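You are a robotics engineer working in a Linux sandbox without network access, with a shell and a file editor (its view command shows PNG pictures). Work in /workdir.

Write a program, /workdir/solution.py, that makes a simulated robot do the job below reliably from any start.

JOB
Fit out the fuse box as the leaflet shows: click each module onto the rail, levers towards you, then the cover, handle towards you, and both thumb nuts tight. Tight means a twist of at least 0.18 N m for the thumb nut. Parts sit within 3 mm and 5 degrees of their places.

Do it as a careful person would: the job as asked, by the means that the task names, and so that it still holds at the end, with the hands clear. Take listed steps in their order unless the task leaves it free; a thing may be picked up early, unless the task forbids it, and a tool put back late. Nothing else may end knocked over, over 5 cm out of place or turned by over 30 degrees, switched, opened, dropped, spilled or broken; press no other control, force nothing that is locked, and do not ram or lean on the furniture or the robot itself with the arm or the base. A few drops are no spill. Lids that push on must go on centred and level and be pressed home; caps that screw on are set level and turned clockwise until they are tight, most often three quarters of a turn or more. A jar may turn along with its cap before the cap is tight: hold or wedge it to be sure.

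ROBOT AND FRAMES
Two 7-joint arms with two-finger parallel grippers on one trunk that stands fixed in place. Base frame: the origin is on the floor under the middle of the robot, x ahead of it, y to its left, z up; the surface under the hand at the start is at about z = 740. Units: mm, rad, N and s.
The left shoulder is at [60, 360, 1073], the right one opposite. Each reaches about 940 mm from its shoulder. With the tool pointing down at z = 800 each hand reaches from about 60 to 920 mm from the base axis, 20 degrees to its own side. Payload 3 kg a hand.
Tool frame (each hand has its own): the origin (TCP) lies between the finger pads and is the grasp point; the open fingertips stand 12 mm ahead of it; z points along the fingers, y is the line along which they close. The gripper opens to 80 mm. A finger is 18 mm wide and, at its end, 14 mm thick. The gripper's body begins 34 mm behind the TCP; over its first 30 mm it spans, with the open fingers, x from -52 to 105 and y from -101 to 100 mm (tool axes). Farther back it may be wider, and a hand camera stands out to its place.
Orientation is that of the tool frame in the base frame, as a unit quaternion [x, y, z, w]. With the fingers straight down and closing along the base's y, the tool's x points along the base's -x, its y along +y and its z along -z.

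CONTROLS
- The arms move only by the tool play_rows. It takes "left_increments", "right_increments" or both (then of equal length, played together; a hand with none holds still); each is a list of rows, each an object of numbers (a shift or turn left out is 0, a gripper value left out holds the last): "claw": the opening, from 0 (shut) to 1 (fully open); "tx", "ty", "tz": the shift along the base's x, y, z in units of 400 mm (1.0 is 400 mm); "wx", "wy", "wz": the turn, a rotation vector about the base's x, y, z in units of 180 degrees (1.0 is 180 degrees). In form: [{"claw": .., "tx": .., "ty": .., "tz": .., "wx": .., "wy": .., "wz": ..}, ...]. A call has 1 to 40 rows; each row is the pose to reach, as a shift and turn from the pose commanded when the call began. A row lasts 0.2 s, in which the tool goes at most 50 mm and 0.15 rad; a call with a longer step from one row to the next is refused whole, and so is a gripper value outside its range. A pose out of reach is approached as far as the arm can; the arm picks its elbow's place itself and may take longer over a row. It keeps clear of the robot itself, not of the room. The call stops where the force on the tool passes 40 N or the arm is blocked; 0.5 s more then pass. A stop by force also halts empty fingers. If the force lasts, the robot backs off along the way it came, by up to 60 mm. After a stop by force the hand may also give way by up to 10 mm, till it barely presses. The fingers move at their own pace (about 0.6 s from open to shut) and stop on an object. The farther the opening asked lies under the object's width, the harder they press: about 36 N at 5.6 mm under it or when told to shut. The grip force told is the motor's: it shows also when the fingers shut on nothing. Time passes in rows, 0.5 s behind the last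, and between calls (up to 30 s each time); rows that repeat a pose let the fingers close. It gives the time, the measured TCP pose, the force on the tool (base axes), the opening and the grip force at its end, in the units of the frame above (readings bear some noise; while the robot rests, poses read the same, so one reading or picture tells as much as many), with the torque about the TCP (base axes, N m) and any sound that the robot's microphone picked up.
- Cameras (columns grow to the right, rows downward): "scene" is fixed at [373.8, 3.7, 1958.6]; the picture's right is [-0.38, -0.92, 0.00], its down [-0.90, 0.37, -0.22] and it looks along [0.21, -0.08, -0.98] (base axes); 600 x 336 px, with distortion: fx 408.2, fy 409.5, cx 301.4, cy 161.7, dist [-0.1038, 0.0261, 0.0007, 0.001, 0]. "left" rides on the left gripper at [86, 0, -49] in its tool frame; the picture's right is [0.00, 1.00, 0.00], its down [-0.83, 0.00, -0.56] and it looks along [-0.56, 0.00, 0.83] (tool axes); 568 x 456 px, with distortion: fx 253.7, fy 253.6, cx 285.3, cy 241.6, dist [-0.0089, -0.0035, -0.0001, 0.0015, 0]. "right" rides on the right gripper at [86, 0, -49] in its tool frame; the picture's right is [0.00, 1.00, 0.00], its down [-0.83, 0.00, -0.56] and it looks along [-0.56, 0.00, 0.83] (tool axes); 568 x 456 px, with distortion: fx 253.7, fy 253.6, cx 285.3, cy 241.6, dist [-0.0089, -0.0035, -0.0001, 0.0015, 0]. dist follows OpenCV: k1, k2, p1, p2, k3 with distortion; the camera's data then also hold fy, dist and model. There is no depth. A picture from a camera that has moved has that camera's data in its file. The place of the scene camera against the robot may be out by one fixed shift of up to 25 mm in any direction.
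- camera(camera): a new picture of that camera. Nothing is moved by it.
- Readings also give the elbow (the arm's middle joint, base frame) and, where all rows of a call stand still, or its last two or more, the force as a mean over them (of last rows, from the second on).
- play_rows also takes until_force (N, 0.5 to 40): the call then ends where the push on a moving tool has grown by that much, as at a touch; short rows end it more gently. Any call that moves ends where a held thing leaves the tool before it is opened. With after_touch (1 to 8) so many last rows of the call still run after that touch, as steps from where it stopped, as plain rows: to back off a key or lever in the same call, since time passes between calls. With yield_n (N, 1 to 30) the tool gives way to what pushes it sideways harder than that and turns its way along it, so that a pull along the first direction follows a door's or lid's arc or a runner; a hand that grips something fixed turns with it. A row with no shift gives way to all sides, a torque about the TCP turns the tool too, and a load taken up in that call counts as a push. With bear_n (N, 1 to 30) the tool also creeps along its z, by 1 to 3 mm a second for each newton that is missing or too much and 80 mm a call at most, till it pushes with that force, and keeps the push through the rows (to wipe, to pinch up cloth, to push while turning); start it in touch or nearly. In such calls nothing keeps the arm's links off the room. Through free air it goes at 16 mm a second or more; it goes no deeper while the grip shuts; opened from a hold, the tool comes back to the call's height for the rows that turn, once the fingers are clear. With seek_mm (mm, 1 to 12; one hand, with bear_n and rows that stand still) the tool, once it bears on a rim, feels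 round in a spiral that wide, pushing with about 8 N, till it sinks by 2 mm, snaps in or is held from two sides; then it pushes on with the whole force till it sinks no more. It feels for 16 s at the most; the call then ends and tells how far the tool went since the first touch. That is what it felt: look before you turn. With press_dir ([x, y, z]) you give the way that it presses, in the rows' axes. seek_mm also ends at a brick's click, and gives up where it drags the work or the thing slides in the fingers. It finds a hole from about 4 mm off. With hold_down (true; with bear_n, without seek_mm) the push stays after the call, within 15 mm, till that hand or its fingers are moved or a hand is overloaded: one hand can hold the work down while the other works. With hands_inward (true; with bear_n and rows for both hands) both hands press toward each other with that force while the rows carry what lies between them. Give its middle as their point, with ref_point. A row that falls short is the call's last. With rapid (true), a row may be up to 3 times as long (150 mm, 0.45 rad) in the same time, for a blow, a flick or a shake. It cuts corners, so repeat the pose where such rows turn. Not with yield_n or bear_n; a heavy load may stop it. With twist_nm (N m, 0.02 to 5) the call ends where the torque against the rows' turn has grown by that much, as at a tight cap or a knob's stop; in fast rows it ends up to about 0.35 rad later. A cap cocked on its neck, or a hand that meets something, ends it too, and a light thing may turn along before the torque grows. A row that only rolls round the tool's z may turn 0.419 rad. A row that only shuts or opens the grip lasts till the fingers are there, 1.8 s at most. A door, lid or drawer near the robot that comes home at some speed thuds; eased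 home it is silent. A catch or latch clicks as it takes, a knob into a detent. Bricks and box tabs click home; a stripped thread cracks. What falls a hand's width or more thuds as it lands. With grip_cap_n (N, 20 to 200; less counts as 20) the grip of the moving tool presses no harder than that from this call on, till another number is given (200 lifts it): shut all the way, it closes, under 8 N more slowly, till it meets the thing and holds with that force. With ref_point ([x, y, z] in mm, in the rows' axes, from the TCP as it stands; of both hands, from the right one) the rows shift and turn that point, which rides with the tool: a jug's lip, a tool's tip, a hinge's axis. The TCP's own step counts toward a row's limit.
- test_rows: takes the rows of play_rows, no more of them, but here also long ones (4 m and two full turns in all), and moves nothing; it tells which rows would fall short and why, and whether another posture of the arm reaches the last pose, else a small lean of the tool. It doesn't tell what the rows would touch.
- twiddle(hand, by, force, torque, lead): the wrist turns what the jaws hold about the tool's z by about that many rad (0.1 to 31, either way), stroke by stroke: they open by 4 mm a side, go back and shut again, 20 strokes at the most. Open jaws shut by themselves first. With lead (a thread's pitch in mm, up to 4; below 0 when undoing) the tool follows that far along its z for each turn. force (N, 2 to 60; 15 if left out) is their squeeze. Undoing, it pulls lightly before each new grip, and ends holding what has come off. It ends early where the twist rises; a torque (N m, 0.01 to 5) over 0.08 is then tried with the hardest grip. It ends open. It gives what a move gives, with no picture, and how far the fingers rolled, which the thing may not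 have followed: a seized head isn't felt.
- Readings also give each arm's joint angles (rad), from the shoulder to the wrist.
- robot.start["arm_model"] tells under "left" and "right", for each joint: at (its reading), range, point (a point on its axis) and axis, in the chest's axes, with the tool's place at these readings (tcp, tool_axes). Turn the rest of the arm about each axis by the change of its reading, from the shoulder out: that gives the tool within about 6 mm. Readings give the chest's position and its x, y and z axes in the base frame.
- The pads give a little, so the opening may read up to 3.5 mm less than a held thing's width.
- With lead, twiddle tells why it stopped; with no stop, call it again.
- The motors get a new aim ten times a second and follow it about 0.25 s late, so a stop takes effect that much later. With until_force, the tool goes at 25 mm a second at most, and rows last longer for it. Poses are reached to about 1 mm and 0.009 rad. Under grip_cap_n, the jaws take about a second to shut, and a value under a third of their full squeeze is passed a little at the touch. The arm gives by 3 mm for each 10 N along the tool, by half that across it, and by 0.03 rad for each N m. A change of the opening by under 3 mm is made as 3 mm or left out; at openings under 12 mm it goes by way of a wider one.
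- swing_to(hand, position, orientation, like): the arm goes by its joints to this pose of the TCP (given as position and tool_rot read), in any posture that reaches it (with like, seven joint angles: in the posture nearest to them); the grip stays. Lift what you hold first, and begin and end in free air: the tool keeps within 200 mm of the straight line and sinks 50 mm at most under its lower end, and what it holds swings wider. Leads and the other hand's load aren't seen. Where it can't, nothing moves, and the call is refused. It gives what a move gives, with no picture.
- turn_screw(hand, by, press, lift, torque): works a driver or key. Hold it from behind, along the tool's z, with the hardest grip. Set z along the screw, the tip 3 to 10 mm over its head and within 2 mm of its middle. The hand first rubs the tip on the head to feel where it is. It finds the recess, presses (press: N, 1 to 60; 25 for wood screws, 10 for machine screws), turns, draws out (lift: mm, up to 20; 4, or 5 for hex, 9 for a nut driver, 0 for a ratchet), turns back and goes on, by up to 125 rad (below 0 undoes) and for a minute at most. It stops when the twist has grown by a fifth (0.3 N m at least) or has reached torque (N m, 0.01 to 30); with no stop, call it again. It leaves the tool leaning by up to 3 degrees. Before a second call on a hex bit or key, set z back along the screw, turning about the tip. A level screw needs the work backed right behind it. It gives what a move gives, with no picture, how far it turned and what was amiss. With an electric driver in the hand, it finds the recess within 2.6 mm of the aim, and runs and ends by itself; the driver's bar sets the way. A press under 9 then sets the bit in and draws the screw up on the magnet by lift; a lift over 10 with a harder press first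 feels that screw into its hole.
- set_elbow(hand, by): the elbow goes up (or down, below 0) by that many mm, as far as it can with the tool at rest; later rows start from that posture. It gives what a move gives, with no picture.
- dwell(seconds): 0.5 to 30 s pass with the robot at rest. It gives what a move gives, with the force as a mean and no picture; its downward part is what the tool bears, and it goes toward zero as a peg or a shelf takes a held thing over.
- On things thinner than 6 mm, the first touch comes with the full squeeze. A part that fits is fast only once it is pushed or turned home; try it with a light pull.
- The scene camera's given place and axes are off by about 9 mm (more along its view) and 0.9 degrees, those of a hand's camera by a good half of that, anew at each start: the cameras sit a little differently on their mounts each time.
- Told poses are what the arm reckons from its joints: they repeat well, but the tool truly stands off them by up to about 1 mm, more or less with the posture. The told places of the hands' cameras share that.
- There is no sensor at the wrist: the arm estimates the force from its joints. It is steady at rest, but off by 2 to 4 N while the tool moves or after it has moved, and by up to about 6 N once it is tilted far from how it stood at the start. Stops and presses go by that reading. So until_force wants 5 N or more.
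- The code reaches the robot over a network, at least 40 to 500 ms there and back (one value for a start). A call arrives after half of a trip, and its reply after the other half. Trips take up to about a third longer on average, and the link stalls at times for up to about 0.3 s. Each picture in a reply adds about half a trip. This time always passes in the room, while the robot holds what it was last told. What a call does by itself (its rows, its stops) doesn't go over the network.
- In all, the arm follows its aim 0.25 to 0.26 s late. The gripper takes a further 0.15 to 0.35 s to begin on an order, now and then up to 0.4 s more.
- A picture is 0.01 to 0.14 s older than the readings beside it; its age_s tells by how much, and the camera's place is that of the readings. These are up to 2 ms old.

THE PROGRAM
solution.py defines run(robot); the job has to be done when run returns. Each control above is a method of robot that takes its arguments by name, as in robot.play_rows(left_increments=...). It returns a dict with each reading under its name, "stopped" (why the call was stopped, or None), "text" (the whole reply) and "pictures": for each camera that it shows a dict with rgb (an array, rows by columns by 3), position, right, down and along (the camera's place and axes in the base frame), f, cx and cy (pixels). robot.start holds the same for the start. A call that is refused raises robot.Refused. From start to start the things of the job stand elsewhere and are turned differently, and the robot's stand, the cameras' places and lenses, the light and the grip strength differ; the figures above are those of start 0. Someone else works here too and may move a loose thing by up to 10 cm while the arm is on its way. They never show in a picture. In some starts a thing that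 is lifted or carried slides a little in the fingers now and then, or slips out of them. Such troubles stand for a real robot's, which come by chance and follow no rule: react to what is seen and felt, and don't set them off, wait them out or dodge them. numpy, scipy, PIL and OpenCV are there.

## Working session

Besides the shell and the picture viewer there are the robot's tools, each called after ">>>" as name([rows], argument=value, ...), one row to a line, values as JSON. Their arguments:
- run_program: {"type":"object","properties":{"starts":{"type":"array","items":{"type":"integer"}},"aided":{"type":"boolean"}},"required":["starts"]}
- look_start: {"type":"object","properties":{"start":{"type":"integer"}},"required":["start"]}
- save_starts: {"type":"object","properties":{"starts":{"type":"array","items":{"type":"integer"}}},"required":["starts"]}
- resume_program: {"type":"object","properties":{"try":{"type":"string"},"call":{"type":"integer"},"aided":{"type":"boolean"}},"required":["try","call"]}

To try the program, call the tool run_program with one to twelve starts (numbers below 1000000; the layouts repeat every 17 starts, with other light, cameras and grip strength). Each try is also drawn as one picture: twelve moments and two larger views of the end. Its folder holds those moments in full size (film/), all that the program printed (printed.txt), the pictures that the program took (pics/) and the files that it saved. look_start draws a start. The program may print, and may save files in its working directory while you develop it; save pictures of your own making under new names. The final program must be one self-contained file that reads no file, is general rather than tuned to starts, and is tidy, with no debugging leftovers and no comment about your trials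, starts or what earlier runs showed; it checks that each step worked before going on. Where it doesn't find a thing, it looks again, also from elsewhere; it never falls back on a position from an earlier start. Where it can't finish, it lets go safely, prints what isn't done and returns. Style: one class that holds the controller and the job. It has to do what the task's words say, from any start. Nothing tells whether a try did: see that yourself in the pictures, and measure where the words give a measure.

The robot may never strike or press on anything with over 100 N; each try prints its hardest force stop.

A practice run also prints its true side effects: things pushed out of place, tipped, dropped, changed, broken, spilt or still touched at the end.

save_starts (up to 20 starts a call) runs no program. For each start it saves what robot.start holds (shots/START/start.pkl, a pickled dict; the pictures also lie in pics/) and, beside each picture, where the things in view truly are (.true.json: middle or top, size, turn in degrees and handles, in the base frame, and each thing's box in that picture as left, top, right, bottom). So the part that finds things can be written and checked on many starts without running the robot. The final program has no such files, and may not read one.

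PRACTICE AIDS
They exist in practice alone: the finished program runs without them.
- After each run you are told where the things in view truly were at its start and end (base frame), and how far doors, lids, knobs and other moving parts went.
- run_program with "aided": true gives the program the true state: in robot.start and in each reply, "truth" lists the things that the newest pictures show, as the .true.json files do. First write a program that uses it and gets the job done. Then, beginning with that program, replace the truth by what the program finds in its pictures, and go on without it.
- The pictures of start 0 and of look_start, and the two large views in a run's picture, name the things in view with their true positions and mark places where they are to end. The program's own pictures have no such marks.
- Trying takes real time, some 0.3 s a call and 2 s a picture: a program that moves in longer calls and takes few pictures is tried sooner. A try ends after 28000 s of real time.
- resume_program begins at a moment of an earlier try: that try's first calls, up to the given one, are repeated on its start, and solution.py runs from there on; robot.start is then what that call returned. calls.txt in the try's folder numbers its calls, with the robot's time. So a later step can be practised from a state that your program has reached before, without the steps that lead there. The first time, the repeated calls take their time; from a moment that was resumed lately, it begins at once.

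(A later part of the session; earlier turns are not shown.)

```bash
cd /workdir; for r in 022_start7 022_start25 022_start28 022_start30; do echo "#### $r"; grep -n "twiddle fin\|Setback\|^==\|FAST\|nut depth\|TRUTH \(started\|pulled\)\|found .* nut\|force on the tool passed" runs/$r/printed.txt | sed 's/miss \[0. 0. 0. 0. 0. 0.\]//; s/the twist at the wrist rose to the torque asked for/TORQUE/' | cut -c1-200; done
```

```text
#### 022_start7
56:    found first nut 0.96 0.78 [ 544.2 -304.4  739.8] [ 0. -0.  1.] 17 of 2
57:    found second nut 0.81 0.63 [ 469.5 -384.9  739.8] [-0.  0.  1.] 117 of 2
58:== cover 37.2
92:== first nut 99.5
99:    found first nut 0.92 0.68 [ 544.2 -304.9  740.1] [ 0. -0.  1.] 17 of 1
102:    found first nut 0.92 0.47 [ 543.9 -305.2  740.1] [-0.  0.  1.] 18 of 1
119:    nut depth [ 0.11 -0.52  6.53]
120:    nut depth [ 0.11 -0.52  6.53]
122:  TRUTH started [('case', [639.0, -64.0, 779.0], -90.0, 0), (' nut', [639.0, 76.0, 823.0], -129.0, 0), (' nut', [468.0, -385.0, 748.0], 169.0, 0)] tool [639.4  77.2 829.6] j7 -0.326
124:    FAST False
125:  TRUTH pulled [('case', [639.0, -64.0, 779.0], -90.0, 0), (' nut', [639.0, 76.0, 823.0], -129.0, 0), (' nut', [468.0, -385.0, 748.0], 169.0, 0)] tool [639.4  77.2 829.6] j7 -0.326
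126:      > r [639.4  77.3 830.7]  F [ 0.3 -0.1  0.3] w 39.4 twiddle fingers rolled: 6.999 strokes: 4
128:      > r [639.6  76.9 825.9]  F [ 0.4  1.4 -0.3] w 39.4 twiddle fingers rolled: 6.999 strokes: 4
130:Setback: TEST abort.
174:    found second nut 0.82 0.55 [ 469.7 -384.8  739.8] [-0.  0.  1.] 122 of 1
175:    found first nut 0.98 0.75 [640.   77.2 812.7] [0. 0. 1.] -123 of 1
182:    found first nut 0.94 0.79 [640.   77.5 812.6] [-0.  0.  1.] -123 of 1
185:    found first nut 0.94 0.75 [640.4  77.3 813.2] [0. 0. 1.] -123 of 1
188:      > l [640.3  76.8 825.4]  F [-0.4  0.4 -0.1] w 39.4 twiddle fingers rolled: 6.999 strokes: 4
190:      > l [640.   76.6 826.1]  F [ 0.1  1.8 -0.4] w 39.4 twiddle fingers rolled: 6.999 strokes: 3
192:      > l [639.4  77.1 825.3]  F [ 1.5  1.1 -0.2] w 39.4 twiddle fingers rolled: 6.999 strokes: 4
193:      > l [639.7  77.  826.3]  F [0.5 0.6 0.1] w 40.1 twiddle fingers rolled: 2.443 strokes: 3 stopped: TORQUE
194:      > l [639.6  76.6 827.1]  F [ 0.1  0.6 -0.8] w 39.8 twiddle fingers rolled: 0.297 strokes: 2 stopped: TORQUE
202:== second nut 406.0
211:    found second nut 0.93 0.7 [ 469.3 -385.2  740.1] [0. 0. 1.] 122 of 1
214:    found second nut 0.89 0.4 [ 468.9 -384.9  740.1] [-0. -0.  1.] 122 of 1
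232:    nut depth [ 1.65 -1.57  6.74]
233:    nut depth [ 1.65 -1.57  6.74]
235:  TRUTH started [('case', [639.0, -64.0, 779.0], -90.0, 0), (' nut', [639.0, 76.0, 817.0], -136.0, 0), (' nut', [639.0, -204.0, 823.0], -90.0, 0)] tool [ 640.2 -203.5  830.1] j7 -1.784
236:      > r [ 639.9 -202.9  824.1]  F [-0.6  1.2  0.9] w 38.0 twiddle fingers rolled: 6.999 strokes: 3
238:      > r [ 640.3 -203.1  825.8]  F [ 0.2  1.1 -0.5] w 37.8 twiddle fingers rolled: 6.999 strokes: 4
240:      > r [ 640.  -203.1  826.6]  F [-0.4 -0.3  1.5] w 37.8 twiddle fingers rolled: -6.999 strokes: 4
242:      > r [ 640.1 -203.7  827. ]  F [-0.8  1.3  0.5] w 37.8 twiddle fingers rolled: -6.999 strokes: 4
244:      > r [ 640.1 -203.4  832.4]  F [-0.6  0.3  0.4] w 23.8 twiddle fingers rolled: -2.094 strokes: 2 stopped: it has come off its thread and is still held
246:Setback: the second nut had jammed.
303:    found second nut 0.97 0.86 [ 599.8 -399.6  739.7] [-0.  0.  1.] 94 of 1
311:    found second nut 0.93 0.75 [ 599.6 -400.1  740.1] [-0. -0.  1.] 94 of 1
314:    found second nut 0.94 0.47 [ 601.1 -388.4  740.1] [0. 0. 1.] 36 of 4
321:    found second nut 0.93 0.68 [ 609.3 -333.9  740.1] [-0. -0.  1.] -36 of 4
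364:    found second nut 0.95 0.76 [ 609.1 -333.   739.8] [-0. -0.  1.] 82 of 1
372:    found second nut 0.94 0.81 [ 609.2 -333.5  740.1] [-0. -0.  1.] 82 of 1
375:    found second nut 0.94 0.26 [ 608.8 -334.   740.1] [ 0. -0.  1.] 82 of 1
392:    nut depth [0.39 0.23 6.22]
393:    nut depth [0.39 0.23 6.22]
395:  TRUTH started [('case', [639.0, -64.0, 779.0], -90.0, 0), (' nut', [639.0, 76.0, 817.0], -136.0, 0), (' nut', [639.0, -204.0, 823.0], -13.0, 0)] tool [ 640.5 -203.6  830.1] j7 0.822
396:      > r [ 639.7 -203.7  824.2]  F [ 0.2  1.2 -0.8] w 38.0 twiddle fingers rolled: 6.999 strokes: 3
398:      > r [ 639.8 -202.9  826.6]  F [0.  0.9 0.3] w 37.8 twiddle fingers rolled: 6.999 strokes: 4
400:      > r [ 640.4 -203.   826.4]  F [ 0.5  1.4 -0.4] w 37.8 twiddle fingers rolled: 6.999 strokes: 4
401:      > r [ 639.8 -203.2  827.2]  F [-1.   1.   0.1] w 37.8 twiddle fingers rolled: 6.999 strokes: 4
402:      > r [ 639.5 -203.   826.2]  F [-0.4  1.5  1.3] w 37.8 twiddle fingers rolled: 6.999 strokes: 4
403:      > r [ 639.8 -203.1  827. ]  F [-1.7 -0.5 -0.8] w 37.1 twiddle fingers rolled: 2.793 strokes: 3 stopped: TORQUE
404:      > r [ 638.8 -202.3  828.2]  F [-1.3  1.5 -0.2] w 37.4 twiddle fingers rolled: 6.999 strokes: 6
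405:      > r [ 639.2 -204.1  827.7]  F [-1.   0.5 -0.3] w 40.1 twiddle fingers rolled: 0.367 strokes: 2 stopped: TORQUE
406:      > r [ 638.2 -202.7  829.6]  F [-1.2  1.7 -0.9] w 38.2 twiddle fingers rolled: 3.508 strokes: 7 stopped: TORQUE
#### 022_start25
56:    found first nut 0.98 0.7 [ 476.3 -307.3  740. ] [-0. -0.  1.] 43 of 2
57:    found second nut 0.97 0.74 [ 396.9 -325.5  740.1] [-0. -0.  1.] -43 of 2
58:== cover 43.9
93:== first nut 109.7
100:    found first nut 0.93 0.46 [ 476.5 -307.2  740.1] [ 0. -0.  1.] 43 of 1
103:    found first nut 0.94 0.38 [ 476.2 -307.1  740.1] [-0.  0.  1.] 44 of 1
120:    nut depth [-0.56  0.66  6.58]
121:    nut depth [-0.56  0.66  6.58]
123:  TRUTH started [('case', [675.0, -170.0, 779.0], -90.0, 0), (' nut', [674.0, -30.0, 823.0], -89.0, 0), (' nut', [397.0, -325.0, 748.0], -113.0, 0)] tool [674.8 -30.8 829.2] j7 1.552
125:    FAST False
126:  TRUTH pulled [('case', [675.0, -170.0, 779.0], -90.0, 0), (' nut', [674.0, -30.0, 823.0], -89.0, 0), (' nut', [397.0, -325.0, 748.0], -113.0, 0)] tool [674.8 -30.8 829.3] j7 1.553
127:      > r [674.1 -29.7 829.2]  F [ 0.5  0.5 -0.1] w 37.8 twiddle fingers rolled: 6.999 strokes: 4
129:      > r [673.6 -30.1 826.1]  F [0.3 0.4 0.4] w 37.8 twiddle fingers rolled: 6.999 strokes: 4
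131:Setback: TEST abort.
175:    found second nut 0.97 0.75 [ 397.  -325.5  739.9] [-0. -0.  1.] -45 of 1
176:    found first nut 0.98 0.79 [674.1 -29.9 812.3] [0. 0. 1.] -89 of 1
183:    found first nut 0.94 0.87 [674.4 -29.6 813.4] [ 0. -0.  1.] -89 of 1
186:    found first nut 0.94 0.83 [674.3 -29.8 813.4] [ 0. -0.  1.] -89 of 1
189:      > l [674.4 -29.7 826.5]  F [-2.   0.8  0.3] w 40.1 twiddle fingers rolled: 6.999 strokes: 4
191:      > l [674.3 -29.8 825.5]  F [-2.   0.  -0.4] w 39.8 twiddle fingers rolled: 6.999 strokes: 4
193:      > l [674.7 -30.3 826. ]  F [-0.5  0.7 -0.2] w 38.5 twiddle fingers rolled: 6.999 strokes: 3
194:      > l [673.9 -29.9 826.5]  F [-1.6  0.2  0.3] w 38.7 twiddle fingers rolled: 3.072 strokes: 3 stopped: TORQUE
195:      > l [674.4 -29.7 826.6]  F [-1.  -0.8  0.6] w 37.6 twiddle fingers rolled: 0.017 strokes: 2 stopped: TORQUE
203:== second nut 433.5
212:    found second nut 0.94 0.81 [ 397.4 -325.4  740.1] [0. 0. 1.] -45 of 1
215:    found second nut 0.94 0.65 [ 397.6 -325.3  740.1] [ 0. -0.  1.] -49 of 1
241:    found second nut 0.93 0.72 [450.5 -79.5 740.1] [0. 0. 1.] -180 of 1
244:    found second nut 0.94 0.76 [451.2 -79.4 740.1] [-0. -0.  1.] -178 of 1
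261:    nut depth [ 1.71 -1.59 10.54]
263:    nut depth [-0.29  0.01  6.44]
265:  TRUTH started [('case', [674.0, -170.0, 779.0], -90.0, 0), (' nut', [674.0, -30.0, 817.0], -100.0, 0), (' nut', [674.0, -310.0, 823.0], -166.0, 0)] tool [ 674.2 -309.8  829.8] j7 -1.953
266:      > r [ 674.3 -309.7  824.4]  F [ 0.3 -0.6  0.4] w 40.7 twiddle fingers rolled: 6.999 strokes: 3
268:      > r [ 673.7 -310.   826.1]  F [0.9 0.1 0.5] w 39.1 twiddle fingers rolled: 6.999 strokes: 4
270:      > r [ 673.9 -309.5  827.7]  F [0.  0.5 0. ] w 38.9 twiddle fingers rolled: -6.999 strokes: 4
272:      > r [ 673.8 -310.2  829.3]  F [-0.1 -0.3  0.7] w 37.8 twiddle fingers rolled: -6.999 strokes: 4
274:      > r [ 673.7 -309.9  835. ]  F [ 0.5 -0.5 -1.4] w 23.8 twiddle fingers rolled: -1.92 strokes: 2 stopped: it has come off its thread and is still held
276:Setback: the second nut had jammed.
333:    found second nut 0.98 0.82 [ 510.1 -480.6  740.1] [-0. -0.  1.] -90 of 1
341:    found second nut 0.93 0.7 [ 510.  -480.3  740.1] [0. 0. 1.] -90 of 1
344:    found second nut 0.94 0.54 [ 510.  -480.1  740.1] [-0. -0.  1.] -90 of 1
361:    nut depth [-0.64  0.04  6.42]
362:    nut depth [-0.64  0.04  6.42]
364:  TRUTH started [('case', [674.0, -170.0, 779.0], -90.0, 0), (' nut', [674.0, -30.0, 817.0], -100.0, 0), (' nut', [674.0, -310.0, 823.0], -179.0, 0)] tool [ 673.1 -309.3  830. ] j7 -1.937
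365:      > r [ 673.8 -310.2  823.7]  F [ 0.5  0.6 -0.4] w 38.0 twiddle fingers rolled: 6.999 strokes: 3
367:      > r [ 673.4 -309.9  826.4]  F [-0.3  1.  -1.5] w 37.8 twiddle fingers rolled: 6.999 strokes: 4
369:      > r [ 673.  -309.9  826.4]  F [0.8 0.3 0.1] w 37.8 twiddle fingers rolled: 6.999 strokes: 4
370:      > r [ 672.7 -310.1  826.7]  F [ 0.1 -0.5 -0.4] w 37.8 twiddle fingers rolled: 6.999 strokes: 4
371:      > r [ 672.7 -309.7  826.1]  F [ 0.5 -0.3  0.8] w 37.8 twiddle fingers rolled: 6.999 strokes: 3
372:      > r [ 672.9 -310.1  826.5]  F [-0.5  0.6 -0.2] w 36.9 twiddle fingers rolled: 3.176 strokes: 3 stopped: TORQUE
373:      > r [ 673.2 -310.1  827.6]  F [-0.4  1.2 -0.3] w 37.3 twiddle fingers rolled: 0.035 strokes: 2 stopped: TORQUE
#### 022_start28
57:    found first nut 0.95 0.77 [ 656.5 -340.   739.9] [-0.  0.  1.] 176 of 2
58:    found second nut 0.85 0.73 [ 554.9 -237.   739.9] [ 0. -0.  1.] 87 of 2
59:== cover 39.8
93:== first nut 102.3
102:    found first nut 0.94 0.57 [ 656.2 -339.9  740.1] [-0.  0.  1.] 176 of 1
105:    found first nut 0.94 0.39 [ 656.1 -339.6  740.1] [-0. -0.  1.] 176 of 1
131:    found first nut 0.94 0.45 [540.2  80.4 740.1] [-0. -0.  1.] 135 of 1
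134:    found first nut 0.94 0.46 [539.9  80.9 740.1] [0. 0. 1.] 134 of 1
151:    nut depth [-0.28  0.26  6.31]
152:    nut depth [-0.28  0.26  6.31]
154:  TRUTH started [('case', [745.0, -28.0, 779.0], -90.0, 0), (' nut', [554.0, -236.0, 748.0], -105.0, 0), (' nut', [745.0, 112.0, 823.0], 106.0, 0)] tool [745.8 110.2 830.2] j7 -1.269
156:    FAST False
157:  TRUTH pulled [('case', [745.0, -28.0, 779.0], -90.0, 0), (' nut', [554.0, -236.0, 748.0], -105.0, 0), (' nut', [745.0, 112.0, 823.0], 106.0, 0)] tool [745.8 110.2 830.2] j7 -1.269
158:      > l [745.7 111.8 829.7]  F [0.5 3.3 1.6] w 37.8 twiddle fingers rolled: 6.999 strokes: 4
160:      > l [745.6 111.8 826.4]  F [ 0.  -0.6 -0.8] w 37.8 twiddle fingers rolled: 6.999 strokes: 4
162:Setback: TEST abort.
206:    found second nut 0.92 0.76 [ 555.  -236.9  739.9] [ 0. -0.  1.] 84 of 1
207:    found first nut 0.99 0.72 [746.2 111.4 812.2] [-0. -0.  1.] 148 of 1
215:    found first nut 0.94 0.5 [745.9 111.5 813.4] [ 0. -0.  1.] 148 of 1
218:    found first nut 0.94 0.55 [745.9 111.5 812.9] [ 0. -0.  1.] 148 of 1
221:      > l [745.7 111.9 825.7]  F [-1.4  3.2  0.4] w 37.8 twiddle fingers rolled: 6.999 strokes: 3
223:      > l [745.4 112.2 826.8]  F [-0.4  1.9 -0.7] w 37.8 twiddle fingers rolled: 6.999 strokes: 4
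225:      > l [745.6 111.5 825.6]  F [0.7 2.5 0.5] w 37.8 twiddle fingers rolled: 6.999 strokes: 4
226:      > l [745.6 111.6 827. ]  F [ 0.5  0.6 -1.1] w 37.8 twiddle fingers rolled: 2.95 strokes: 4 stopped: TORQUE
227:      > l [745.6 111.8 828. ]  F [ 1.2  0.  -0.4] w 37.5 twiddle fingers rolled: 5.986 strokes: 6 stopped: TORQUE
235:== second nut 480.8
244:    found second nut 0.94 0.44 [ 554.4 -236.2  740.1] [0. 0. 1.] 84 of 1
247:    found second nut 0.94 0.4 [ 554.3 -236.5  740.1] [ 0. -0.  1.] 84 of 1
264:    nut depth [ 1.98 -0.56  9.28]
266:    nut depth [ 3.18 -0.26  8.68]
275:    nut depth [ 0.37 -0.63  9.87]
277:    nut depth [-3.03 -1.23  5.97]
279:  TRUTH started [('case', [743.0, -30.0, 779.0], -91.0, 0), (' nut', [741.0, -170.0, 823.0], 32.0, 0), (' nut', [745.0, 110.0, 817.0], 77.0, 0)] tool [ 744.5 -173.2  832.7] j7 -2.272
280:      > r [ 741.5 -171.4  827.1]  F [-0.4  0.8 -1.5] w 37.8 twiddle fingers rolled: 6.999 strokes: 3
282:      > r [ 740.7 -171.6  826.6]  F [ 0.   0.7 -0.3] w 37.8 twiddle fingers rolled: 6.999 strokes: 4
284:      > r [ 740.8 -171.5  827. ]  F [-0.2 -0.6 -0.6] w 37.8 twiddle fingers rolled: -6.999 strokes: 4
286:      > r [ 740.7 -171.   827.8]  F [-0.6 -1.1 -1. ] w 37.8 twiddle fingers rolled: -6.999 strokes: 4
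288:      > r [ 741.  -170.8  834.3]  F [-0.1 -1.  -1.2] w 23.7 twiddle fingers rolled: -4.538 strokes: 2 stopped: it has come off its thread and is still held
290:Setback: the second nut had jammed.
347:    found second nut 0.97 0.8 [ 511.4 -159.1  739.9] [ 0. -0.  1.] 137 of 1
355:    found second nut 0.92 0.46 [ 511.3 -158.9  740.1] [ 0. -0.  1.] 137 of 1
358:    found second nut 0.94 0.37 [ 511.  -159.1  740.1] [-0. -0.  1.] 137 of 1
375:    nut depth [0.18 0.01 6.89]
376:    nut depth [0.18 0.01 6.89]
378:  TRUTH started [('case', [742.0, -30.0, 779.0], -91.0, 0), (' nut', [740.0, -170.0, 823.0], -93.0, 0), (' nut', [745.0, 110.0, 817.0], 77.0, 0)] tool [ 740.1 -170.6  829.7] j7 -2.253
379:      > r [ 740.7 -170.5  823.7]  F [-0.8  0.   0.4] w 40.2 twiddle fingers rolled: 6.999 strokes: 3
381:      > r [ 740.5 -170.8  826.1]  F [-0.4 -0.7 -0.6] w 38.4 twiddle fingers rolled: 6.999 strokes: 4
383:      > r [ 740.  -171.1  824.8]  F [ 0.5 -0.2 -0.5] w 38.1 twiddle fingers rolled: 6.999 strokes: 4
384:      > r [ 740.6 -171.1  826.4]  F [-0.5 -0.2 -0.5] w 37.8 twiddle fingers rolled: 6.999 strokes: 4
385:      > r [ 740.3 -171.1  825.5]  F [ 0.8  0.3 -0.4] w 37.8 twiddle fingers rolled: 6.999 strokes: 3
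386:      > r [ 740.4 -171.4  826.1]  F [-0.2  0.  -1. ] w 37.2 twiddle fingers rolled: 2.793 strokes: 3 stopped: TORQUE
387:      > r [ 740.5 -171.6  826.2]  F [ 0.3 -1.2 -0.1] w 38.1 twiddle fingers rolled: 6.999 strokes: 7
388:      > r [ 740.7 -171.4  826.5]  F [ 0.7  0.5 -0.3] w 39.0 twiddle fingers rolled: 2.321 strokes: 3 stopped: TORQUE
389:      > r [ 740.5 -171.5  826.5]  F [ 0.  -1.3 -0.2] w 38.1 twiddle fingers rolled: 0.035 strokes: 2 stopped: TORQUE
#### 022_start30
56:    found first nut 0.97 0.79 [ 526.4 -231.   739.9] [0. 0. 1.] -117 of 2
57:    found second nut 0.96 0.72 [ 438.5 -266.1  739.9] [ 0. -0.  1.] -149 of 2
58:== cover 39.8
93:== first nut 104.0
102:    found first nut 0.94 0.59 [ 526.9 -230.8  740.1] [-0. -0.  1.] -117 of 1
105:    found first nut 0.94 0.51 [ 526.9 -230.9  740.1] [-0.  0.  1.] -117 of 1
122:    nut depth [-0.18  0.93  6.19]
123:    nut depth [-0.18  0.93  6.19]
125:  TRUTH started [('case', [675.0, -28.0, 779.0], -90.0, 0), (' nut', [675.0, 112.0, 823.0], 152.0, 0), (' nut', [439.0, -266.0, 748.0], 164.0, 0)] tool [674.8 111.9 829.5] j7 -1.215
127:    FAST False
128:  TRUTH pulled [('case', [675.0, -28.0, 779.0], -90.0, 0), (' nut', [675.0, 112.0, 823.0], 152.0, 0), (' nut', [439.0, -266.0, 748.0], 164.0, 0)] tool [674.8 111.9 829.5] j7 -1.215
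129:      > l [674.4 111.  829.7]  F [-2.7 -0.7 -0.9] w 37.8 twiddle fingers rolled: 6.999 strokes: 4
131:      > l [675.  111.5 826.1]  F [-1.5  0.2 -1.2] w 37.8 twiddle fingers rolled: 6.999 strokes: 4
133:Setback: TEST abort.
177:    found second nut 0.97 0.74 [ 438.6 -265.9  739.9] [ 0. -0.  1.] -149 of 1
178:    found first nut 0.98 0.5 [675.1 111.9 811.9] [-0. -0.  1.] 57 of 1
186:    found first nut 0.94 0.63 [675.5 111.9 812.2] [ 0. -0.  1.] 57 of 1
189:    found first nut 0.94 0.66 [675.2 111.6 813.1] [0. 0. 1.] 57 of 1
192:      > l [674.9 111.4 824.6]  F [-0.3 -0.4  0. ] w 37.8 twiddle fingers rolled: 6.999 strokes: 4
194:      > l [674.7 111.5 826.1]  F [-0.5  1.4  0.3] w 37.8 twiddle fingers rolled: 6.999 strokes: 4
196:      > l [674.6 111.7 826.7]  F [-2.2  0.1  1.2] w 37.8 twiddle fingers rolled: 6.999 strokes: 3
197:      > l [674.8 111.9 826.2]  F [-3.9 -0.2 -0.9] w 37.8 twiddle fingers rolled: 2.566 strokes: 4 stopped: TORQUE
198:      > l [675.1 111.9 827.2]  F [-2.2 -1.5  0.7] w 37.8 twiddle fingers rolled: 0.017 strokes: 2 stopped: TORQUE
206:== second nut 422.3
215:    found second nut 0.93 0.55 [ 438.7 -265.9  740.1] [0. 0. 1.] -148 of 1
218:    found second nut 0.94 0.69 [ 438.1 -265.5  740.1] [-0. -0.  1.] -148 of 1
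235:    nut depth [-0.72  1.56  8.51]
237:    nut depth [-0.82  0.76  6.61]
239:  TRUTH started [('case', [674.0, -28.0, 779.0], -90.0, 0), (' nut', [675.0, 112.0, 817.0], 146.0, 0), (' nut', [674.0, -168.0, 823.0], 2.0, 0)] tool [ 673.9 -167.2  829.5] j7 1.368
240:      > r [ 673.9 -167.7  822.5]  F [-0.4 -0.7  0.3] w 38.1 twiddle fingers rolled: 6.999 strokes: 4
242:      > r [ 674.1 -167.2  825.2]  F [-0.5 -1.3  0.7] w 37.8 twiddle fingers rolled: 6.999 strokes: 4
244:      > r [ 674.  -167.3  826.5]  F [-0.6 -0.7  0.2] w 37.8 twiddle fingers rolled: -6.999 strokes: 4
246:      > r [ 674.2 -167.8  827.5]  F [ 0.4 -1.2 -0.3] w 37.8 twiddle fingers rolled: -6.999 strokes: 4
248:      > r [ 674.  -168.1  833.1]  F [ 0.7 -1.3 -0.4] w 23.7 twiddle fingers rolled: -2.094 strokes: 2 stopped: it has come off its thread and is still held
250:Setback: the second nut had jammed.
261:      > r [ 569.2 -359.9  740.8] miss [-0.6  0.5 11.8 -0.2 -0.2  0.1] F [-0.6 -0.7 -1.4] w 23.7 {'until_force': 8} stopped in row 19 (right hand): the force on the tool passed its limit at 40 N (t
307:    found second nut 0.96 0.72 [ 569.2 -359.3  739.9] [-0.  0.  1.] 90 of 1
315:    found second nut 0.93 0.71 [ 569.2 -359.3  740.1] [ 0. -0.  1.] 90 of 1
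318:    found second nut 0.91 0.49 [ 569.  -359.5  740.1] [-0. -0.  1.] 90 of 1
335:    nut depth [0.05 0.07 6.63]
336:    nut depth [0.05 0.07 6.63]
338:  TRUTH started [('case', [674.0, -28.0, 779.0], -90.0, 0), (' nut', [675.0, 112.0, 817.0], 146.0, 0), (' nut', [674.0, -168.0, 823.0], 32.0, 0)] tool [ 673.5 -166.8  829.8] j7 -1.742
339:      > r [ 673.4 -167.4  822.7]  F [-0.3 -0.8 -0.7] w 40.6 twiddle fingers rolled: 6.999 strokes: 3
341:      > r [ 673.4 -167.5  825.7]  F [-0.3 -0.6  0.7] w 39.0 twiddle fingers rolled: 6.999 strokes: 4
343:      > r [ 673.4 -167.4  825.1]  F [ 0.5 -1.6 -0.3] w 39.0 twiddle fingers rolled: 6.999 strokes: 4
344:      > r [ 673.1 -167.3  825.5]  F [ 0.2 -1.6  0. ] w 39.0 twiddle fingers rolled: 6.999 strokes: 4
345:      > r [ 673.5 -167.2  826.3]  F [ 0.2 -0.6 -0.1] w 38.7 twiddle fingers rolled: 6.999 strokes: 3
346:      > r [ 674.  -168.5  825.5]  F [ 0.2 -0.2  0.4] w 39.0 twiddle fingers rolled: 2.985 strokes: 3 stopped: TORQUE
347:      > r [ 673.5 -168.2  826.6]  F [ 1.2 -0.8 -0.4] w 37.8 twiddle fingers rolled: 0.035 strokes: 2 stopped: TORQUE
```

```bash
cd /workdir; sed -n 115,128p runs/022_start7/printed.txt | cut -c1-250; sed -n 228,237p runs/022_start7/printed.txt | cut -c1-250;  sed -n 258,282p runs/022_start28/printed.txt | cut -c1-300; sed -n 250,268p runs/022_start30/printed.txt | cut -c1-300; sed -n 305,325p runs/022_start7/printed.txt | cut -c1-200
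```

```text
    case 0.86 62 [639.24 -61.93 739.97] 0.02
      > r [639.4  77.7 826.1] miss [ 0.1 -0.6  3.6  0.   0.1 -0. ] F [-0.1 -0.7  1.1] w 25.0 {'until_force': 8} stopped in row 11 (right hand): the force on the tool changed by as much as was asked; the commanded pose now lies on the row's line, as f
      > r [639.4  77.7 826.1] miss [ 0.1 -0.5  3.5  0.  -0.  -0. ] F [0.4 0.  0.8] w 25.0 {'until_force': 8} stopped in row 2 (right hand): the force on the tool changed by as much as was asked; the commanded pose now lies on the row's line, as far a
      > r [639.5  77.2 829.6] miss [ 0.   0.   0.  -0.2  0.   0. ] F [-3.6 -3.7  5.5] w 25.0 {'bear_n': 6}
    nut depth [ 0.11 -0.52  6.53]
    nut depth [ 0.11 -0.52  6.53]
      > r [639.3  77.1 829.6] miss [0.1 0.1 0.  0.1 0.1 0. ] F [-2.9 -2.2  5.8] w 25.0 {'bear_n': 6}
  TRUTH started [('case', [639.0, -64.0, 779.0], -90.0, 0), (' nut', [639.0, 76.0, 823.0], -129.0, 0), (' nut', [468.0, -385.0, 748.0], 169.0, 0)] tool [639.4  77.2 829.6] j7 -0.326
      > r [639.4  77.2 835.6] miss [ 0.  0. -6.  0.  0.  0.] F [ 0.5 -0.3 -7.4] w 25.0 
    FAST False
  TRUTH pulled [('case', [639.0, -64.0, 779.0], -90.0, 0), (' nut', [639.0, 76.0, 823.0], -129.0, 0), (' nut', [468.0, -385.0, 748.0], 169.0, 0)] tool [639.4  77.2 829.6] j7 -0.326
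      > r [639.4  77.3 830.7] miss [0. 0. 0. 0. 0. 0.] F [ 0.3 -0.1  0.3] w 39.4 twiddle fingers rolled: 6.999 strokes: 4
  TRUTH twiddle [('case', [639.0, -64.0, 779.0], -90.0, 0), (' nut', [639.0, 76.0, 822.0], -171.0, 0), (' nut', [468.0, -385.0, 748.0], 169.0, 0)] tool [639.4  77.3 830.7] j7 0.407
      > r [639.6  76.9 825.9] miss [0. 0. 0. 0. 0. 0.] F [ 0.4  1.4 -0.3] w 39.4 twiddle fingers rolled: 6.999 strokes: 4
      > r [ 640.1 -204.1  826.5] miss [ 0.4  0.7  5.6  0.4 -0.   0.4] F [0.2 0.9 1.5] w 23.6 {'until_force': 8} stopped in row 11 (right hand): the force on the tool changed by as much as was asked; the commanded pose now lies on the row's line, as f
      > r [ 640.1 -204.1  826.5] miss [ 0.2  0.5  3.7 -0.2 -0.1  0.1] F [-0.3  1.8  1.7] w 23.6 {'until_force': 8} stopped in row 3 (right hand): the force on the tool changed by as much as was asked; the commanded pose now lies on the row's line, as
      > r [ 640.1 -204.1  826.5] miss [ 0.2  0.5  3.7 -0.2 -0.1  0.1] F [0.1 2.  1.7] w 23.6 {'until_force': 8} stopped in row 2 (right hand): the force on the tool changed by as much as was asked; the commanded pose now lies on the row's line, as fa
      > r [ 640.3 -203.6  830.2] miss [ 0.  -0.1  0.   0.2 -0.2  0. ] F [-0.4  3.4  5.4] w 23.6 {'bear_n': 6}
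    nut depth [ 1.65 -1.57  6.74]
    nut depth [ 1.65 -1.57  6.74]
      > r [ 640.8 -203.3  830.2] miss [-0.6 -0.2 -0.1  0.1  0.1 -0.2] F [-3.7  0.3  5.1] w 23.6 {'bear_n': 6}
  TRUTH started [('case', [639.0, -64.0, 779.0], -90.0, 0), (' nut', [639.0, 76.0, 817.0], -136.0, 0), (' nut', [639.0, -204.0, 823.0], -90.0, 0)] tool [ 640.2 -203.5  830.1] j7 -1.784
      > r [ 639.9 -202.9  824.1] miss [0. 0. 0. 0. 0. 0.] F [-0.6  1.2  0.9] w 38.0 twiddle fingers rolled: 6.999 strokes: 3
  TRUTH twiddle [('case', [639.0, -64.0, 779.0], -90.0, 0), (' nut', [639.0, 76.0, 817.0], -136.0, 0), (' nut', [639.0, -204.0, 822.0], -130.0, 0)] tool [ 639.9 -202.9  824.1] j7 1.796
  [v044] right [ 745.  -168.8  846.4] t 505.6 cpu 63
    grip second nut 0.9 [32, 32, 32, 30, 19, 13, 6, 1, -9, 2, -5, -16] [ 0.13  0.15  0.21  0.04 -0.2   0.  ]
    case 0.93 71 [746.08 -29.49 739.77] 0.08
      > r [ 748.  -170.3  826.6] miss [-0.5  0.7  6.6  0.2 -0.   0.1] F [-1.6 -0.7  1. ] w 24.6 {'until_force': 8} stopped in row 11 (right hand): the force on the tool changed by as much as was asked; the commanded pose now lies on the row's line, as far along as the tool g
      > r [ 748.  -170.3  826.6] miss [ 0.2  0.5  6.5 -0.2  0.3 -0.4] F [-0.3 -0.1  1.1] w 24.6 {'until_force': 8} stopped in row 4 (right hand): the force on the tool changed by as much as was asked; the commanded pose now lies on the row's line, as far along as the tool go
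      > r [ 748.2 -169.8  833.1] miss [-0.4 -0.1 -0.2  0.1 -0.2  0. ] F [-0.7  0.5  6.2] w 24.6 {'bear_n': 6}
    nut depth [ 1.98 -0.56  9.28]
      > r [ 747.8 -169.9  832.9] miss [ 1.2  0.3 -0.6  0.   0.   0. ] F [ 0.5 -0.9  0.8] w 23.4 {'bear_n': 10, 'seek_mm': 4} the right tool went since the first touch: [1.1, 0.2, -0.5] stopped in row 6 (right hand): it sank and bears again, or is held from two sides; the commanded pose is now the me
    nut depth [ 3.18 -0.26  8.68]
      > r [ 749.  -169.6  844.3] miss [-0.8  0.8 -7.3 -0.5  0.1  0.1] F [ -1.8   2.2 -17.5] w 23.4 
      > r [ 745.8 -169.3  845.6] miss [ 0.3  0.3  4.1  0.3 -0.2 -0.3] F [-0.9 -1.1  1. ] w 23.4 
  [v045] right [ 746.1 -169.   849.7] t 518.3 cpu 64
    grip second nut 0.9 [19, 22, 22, 18, 21, 6, 2, 1, 9, -14, -14, -13] [-4.1  -0.12  2.52 -0.14 -0.23 -0.  ]
    case 0.7 62 [744.54 -30.07 740.51] 0.01
      > r [ 748.1 -170.1  829.9] miss [-0.  -0.9  6.9  0.1 -0.   0.3] F [ 1.2 -1.7 -0.3] w 23.4 {'until_force': 8} stopped in row 11 (right hand): the force on the tool changed by as much as was asked; the commanded pose now lies on the row's line, as far along as the tool g
      > r [ 748.1 -170.1  829.9] miss [ 0.1 -0.8  7.   0.1 -0.   0.3] F [ 0.9 -1.5 -0.5] w 23.4 {'until_force': 8} stopped in row 4 (right hand): the force on the tool changed by as much as was asked; the commanded pose now lies on the row's line, as far along as the tool go
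      > r [ 748.2 -170.9  836.9] miss [ 0.3  0.2 -0.1  0.2  0.   0. ] F [-1.9 -2.5  6.2] w 23.4 {'bear_n': 6}
    nut depth [ 0.37 -0.63  9.87]
      > r [ 748.5 -170.7  836.8] miss [-3.4 -0.6 -3.9 -0.2 -0.3 -0.7] F [ 2.1 -0.7  0.1] w 23.1 {'bear_n': 10, 'seek_mm': 4} the right tool went since the first touch: [-3.5, -0.7, -4.1] stopped in row 6 (right hand): it sank and bears again, or is held from two sides; the commanded pose is now the 
    nut depth [-3.03 -1.23  5.97]
      > r [ 744.4 -173.4  832.9] miss [ 0.1  0.2 -0.2 -0.1  0.1  0.1] F [-2.4 -1.9  5.7] w 23.1 {'bear_n': 6}
  TRUTH started [('case', [743.0, -30.0, 779.0], -91.0, 0), (' nut', [741.0, -170.0, 823.0], 32.0, 0), (' nut', [745.0, 110.0, 817.0], 77.0, 0)] tool [ 744.5 -173.2  832.7] j7 -2.272
      > r [ 741.5 -171.4  827.1] miss [0. 0. 0. 0. 0. 0.] F [-0.4  0.8 -1.5] w 37.8 twiddle fingers rolled: 6.999 strokes: 3
  TRUTH twiddle [('case', [743.0, -30.0, 779.0], -91.0, 0), (' nut', [741.0, -170.0, 822.0], -10.0, 0), (' nut', [745.0, 110.0, 817.0], 77.0, 0)] tool [ 741.5 -171.4  827.1] j7 1.372
      > r [ 740.7 -171.6  826.6] miss [0. 0. 0. 0. 0. 0.] F [ 0.   0.7 -0.3] w 37.8 twiddle fingers rolled: 6.999 strokes: 4
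Setback: the second nut had jammed.
      > r [ 674.  -168.1  920. ] miss [ 0.  -0.4  0.   0.   0.   0. ] F [ 0.4 -0.5 -0.3] w 23.7 
  plan second nut weighed (4, 4) cpu 59
      0 right part [ 674. -169.  905.] [-0.  0.  1.] grip [-0.1  0.3 14.7] w 25 lean 1 yaw -127 posture [ 560.   49. -172.] cost 0.0
      159 right part [ 570. -360.  740.] [0. 0. 1.] grip [-0.1  0.3 14.7] w 25 lean 0 yaw -30 posture [437.  17.  75.] cost 0.11
      159 right part [ 570. -360.  740.] [0. 0. 1.] grip [ 0.   0.  14.7] w 25 lean 0 yaw -60 posture [436.  17. 105.] cost 0.11
      8 right part [ 675. -168.  808.] [-0. -0.  1.] grip [ 0.   0.  14.7] w 25 lean 0 yaw 60 posture [558.  38.   2.] cost 0.0
      > r [ 569.7 -360.1  920. ] miss [ 0.2 -0.2  0.  -0.2 -0.1 -0.1] F [ 0.4 -0.2 -0.1] w 23.7 swing [-0.    0.12 -0.    2.35  0.    0.67  0.52] got [-0.04  0.12  0.04  2.35 -0.01  0.67  0.53] 
      > r [ 569.7 -360.1  794.7] miss [ 0.1  0.4 -0.4  0.2  0.2  0.1] F [ 0.2 -1.3 -0.8] w 23.7 
  [v042] right [ 569.8 -359.7  794.3] t 627.6 cpu 59
    grip second nut 0.9 [-9, 26, 26, 24, 26, -1, 10, -16, -14, -3, -9, -15] [-0.4   0.03 -1.91  0.04  0.47 -0.  ]
      > r [ 569.2 -359.9  740.8] miss [-0.6  0.5 11.8 -0.2 -0.2  0.1] F [-0.6 -0.7 -1.4] w 23.7 {'until_force': 8} stopped in row 19 (right hand): the force on the tool passed its limit at 40 N (the readings are from after the stop); the commanded pose is now the measured on
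      > r [ 569.2 -359.9  740.8] miss [-0.5  0.6 11.8 -0.2 -0.2  0.1] F [-0.3 -1.1 -1.6] w 23.7 {'until_force': 8} stopped in row 3 (right hand): the force on the tool changed by as much as was asked; the commanded pose now lies on the row's line, as far along as the tool go
      > r [ 568.7 -359.3  752.6] miss [0. 0. 0. 0. 0. 0.] F [-0.3 -1.  -1.5] w 39.4 
      > r [ 568.4 -359.1  805.6] miss [ 0.2 -0.9  0.   0.   0.   0. ] F [ 0.7 -1.2 -0.8] w 39.7 
      > r [ 568.6 -360.   920. ] miss [-0.3  0.5  0.1  0.   0.   0. ] F [ 0.4 -0.7 -0.9] w 79.7 
      > r [ 480. -520. 1000.] miss [ 0.3  0.1  0.4  0.1 -0.   0.1] F [ 0.1 -1.1 -0.1] w 79.7 swing [-0.34 -0.11 -0.    2.36 -0.07  1.05 -0.31] got [-0.31 -0.11 -0.03  2.37 -0.07  1.06 -0.3 ] 
  [v043] right [ 480.3 -519.9 1000.4] t 640.2 cpu 60
      > r [ 730. -500. 1000.] miss [ 0.3  0.1 -0.4  0.1  0.2  0.2] F [-0.3 -0.5  0.2] w 79.7 swing [-0.2   0.54  0.    1.48 -0.02  1.22 -0.19] got [-0.22  0.54  0.02  1.47 -0.03  1.22 -0.19] 
      0 right part [ 600. -400.  740.] [-0.  0.  1.] grip [ 0.   0.  14.7] w 25 lean 0 yaw -266 posture [467.  20. -53.] cost 0.21
      1 right part [ 640. -203.  809.] [-0.  0.  1.] grip [ 0.   0.  14.7] w 25 lean 0 yaw 0 posture [515.  34.  60.] cost 0.1
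      > l [ 400.  560. 1050.] miss [-0.1  0.   0.3  0.  -0.1  0. ] F [0.  0.5 1.3] w 79.7 swing [-0.53 -0.45 -0.    2.58 -0.    1.   -0.53] got [-0.51 -0.45 -0.02  2.58 -0.01  1.   -0.52] 
      > r [ 400.  -560.1 1050. ] miss [-0.2 -0.1  0.1  0.   0.   0. ] F [-0.5  1.2  0.9] w 39.8 
      > r [ 599.8 -399.6  920. ] miss [-0.1  0.1 -0.5 -0.2 -0.2 -0.1] F [0.1 0.  0.7] w 39.8 swing [-0.07  0.2   0.    2.24  0.    0.7  -1.71] got [-0.08  0.2   0.01  2.25 -0.01  0.7  -1.7 ] 
  [v057] right [ 599.7 -399.5  919.5] t 666.7 cpu 80
    found second nut 0.93 0.75 [ 599.6 -400.1  740.1] [-0. -0.  1.] 94 of 1
      > r [ 599.6 -400.1  799.8] miss [ 0.7  0.4  0.5 -0.1  0.2 -0.2] F [0.3 0.6 1.8] w 39.8 
  [v058] right [ 600.3 -399.7  800.3] t 668.4 cpu 80
    found second nut 0.94 0.47 [ 601.1 -388.4  740.1] [0. 0. 1.] 36 of 4
  plan second nut weighed (2, 2) cpu 81
      0 right part [ 601. -388.  740.] [ 0. -0.  1.] grip [ 0.   0.  14.7] w 25 lean 0 yaw -54 posture [467.  21.  96.] cost 0.09
      8 right part [ 640. -203.  809.] [ 0. -0.  1.] grip [ 0.   0.  14.7] w 25 lean 0 yaw 60 posture [515.  34.  -0.] cost 0.0
      > r [ 600.3 -399.7  920. ] miss [-0.5 -0.5  0.2  0.  -0.2  0. ] F [ 0.6  0.8 -1.7] w 39.8 
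      > r [ 601.1 -388.4  920. ] miss [-0.1  0.4  0.  -0.   0.   0. ] F [ 0.7  0.4 -0.1] w 39.8 swing [-0.05  0.2   0.    2.24  0.    0.7   0.89] got [ 0.    0.2  -0.06  2.24  0.02  0.7   0.88] 
  [v059] right [ 601. -388.  920.] t 675.0 cpu 81
    found second nut 0.93 0.68 [ 609.3 -333.9  740.1] [-0. -0.  1.] -36 of 4
      > r [ 601. -388.  920.] miss [ 0.1 -0.1  0.   0.   0.   0.1] F [ 0.6  0.5 -0.1] w 79.7 
      > r [ 480. -520. 1000.] miss [-0.2 -0.4  0.   0.1 -0.  -0. ] F [1.1 1.  0.8] w 79.7 swing [-0.34 -0.11 -0.    2.37 -0.07  1.05 -0.31] got [-0.32 -0.11 -0.02  2.37 -0.07  1.06 -0.3 ] 
  [v060] right [ 479.8 -520.4 1000. ] t 679.2 cpu 82
      > r [ 730. -500. 1000.] miss [ 0.2  0.4 -0.3 -0.2  0.4 -0.2] F [-1.   0.6  1.1] w 79.7 swing [-0.2   0.53  0.    1.48 -0.02  1.22 -0.19] got [-0.22  0.54  0.03  1.47 -0.04  1.23 -0.18] 
```

```bash
cd /workdir; head -5 runs/022_start7/calls.txt | cut -c1-300; grep -n "bear_n" runs/022_start7/calls.txt | cut -c1-250 | head
```

```text
1 1.8 s swing_to
2 3.6 s swing_to
3 3.6 s camera
4 5.9 s swing_to
5 6.0 s camera
```

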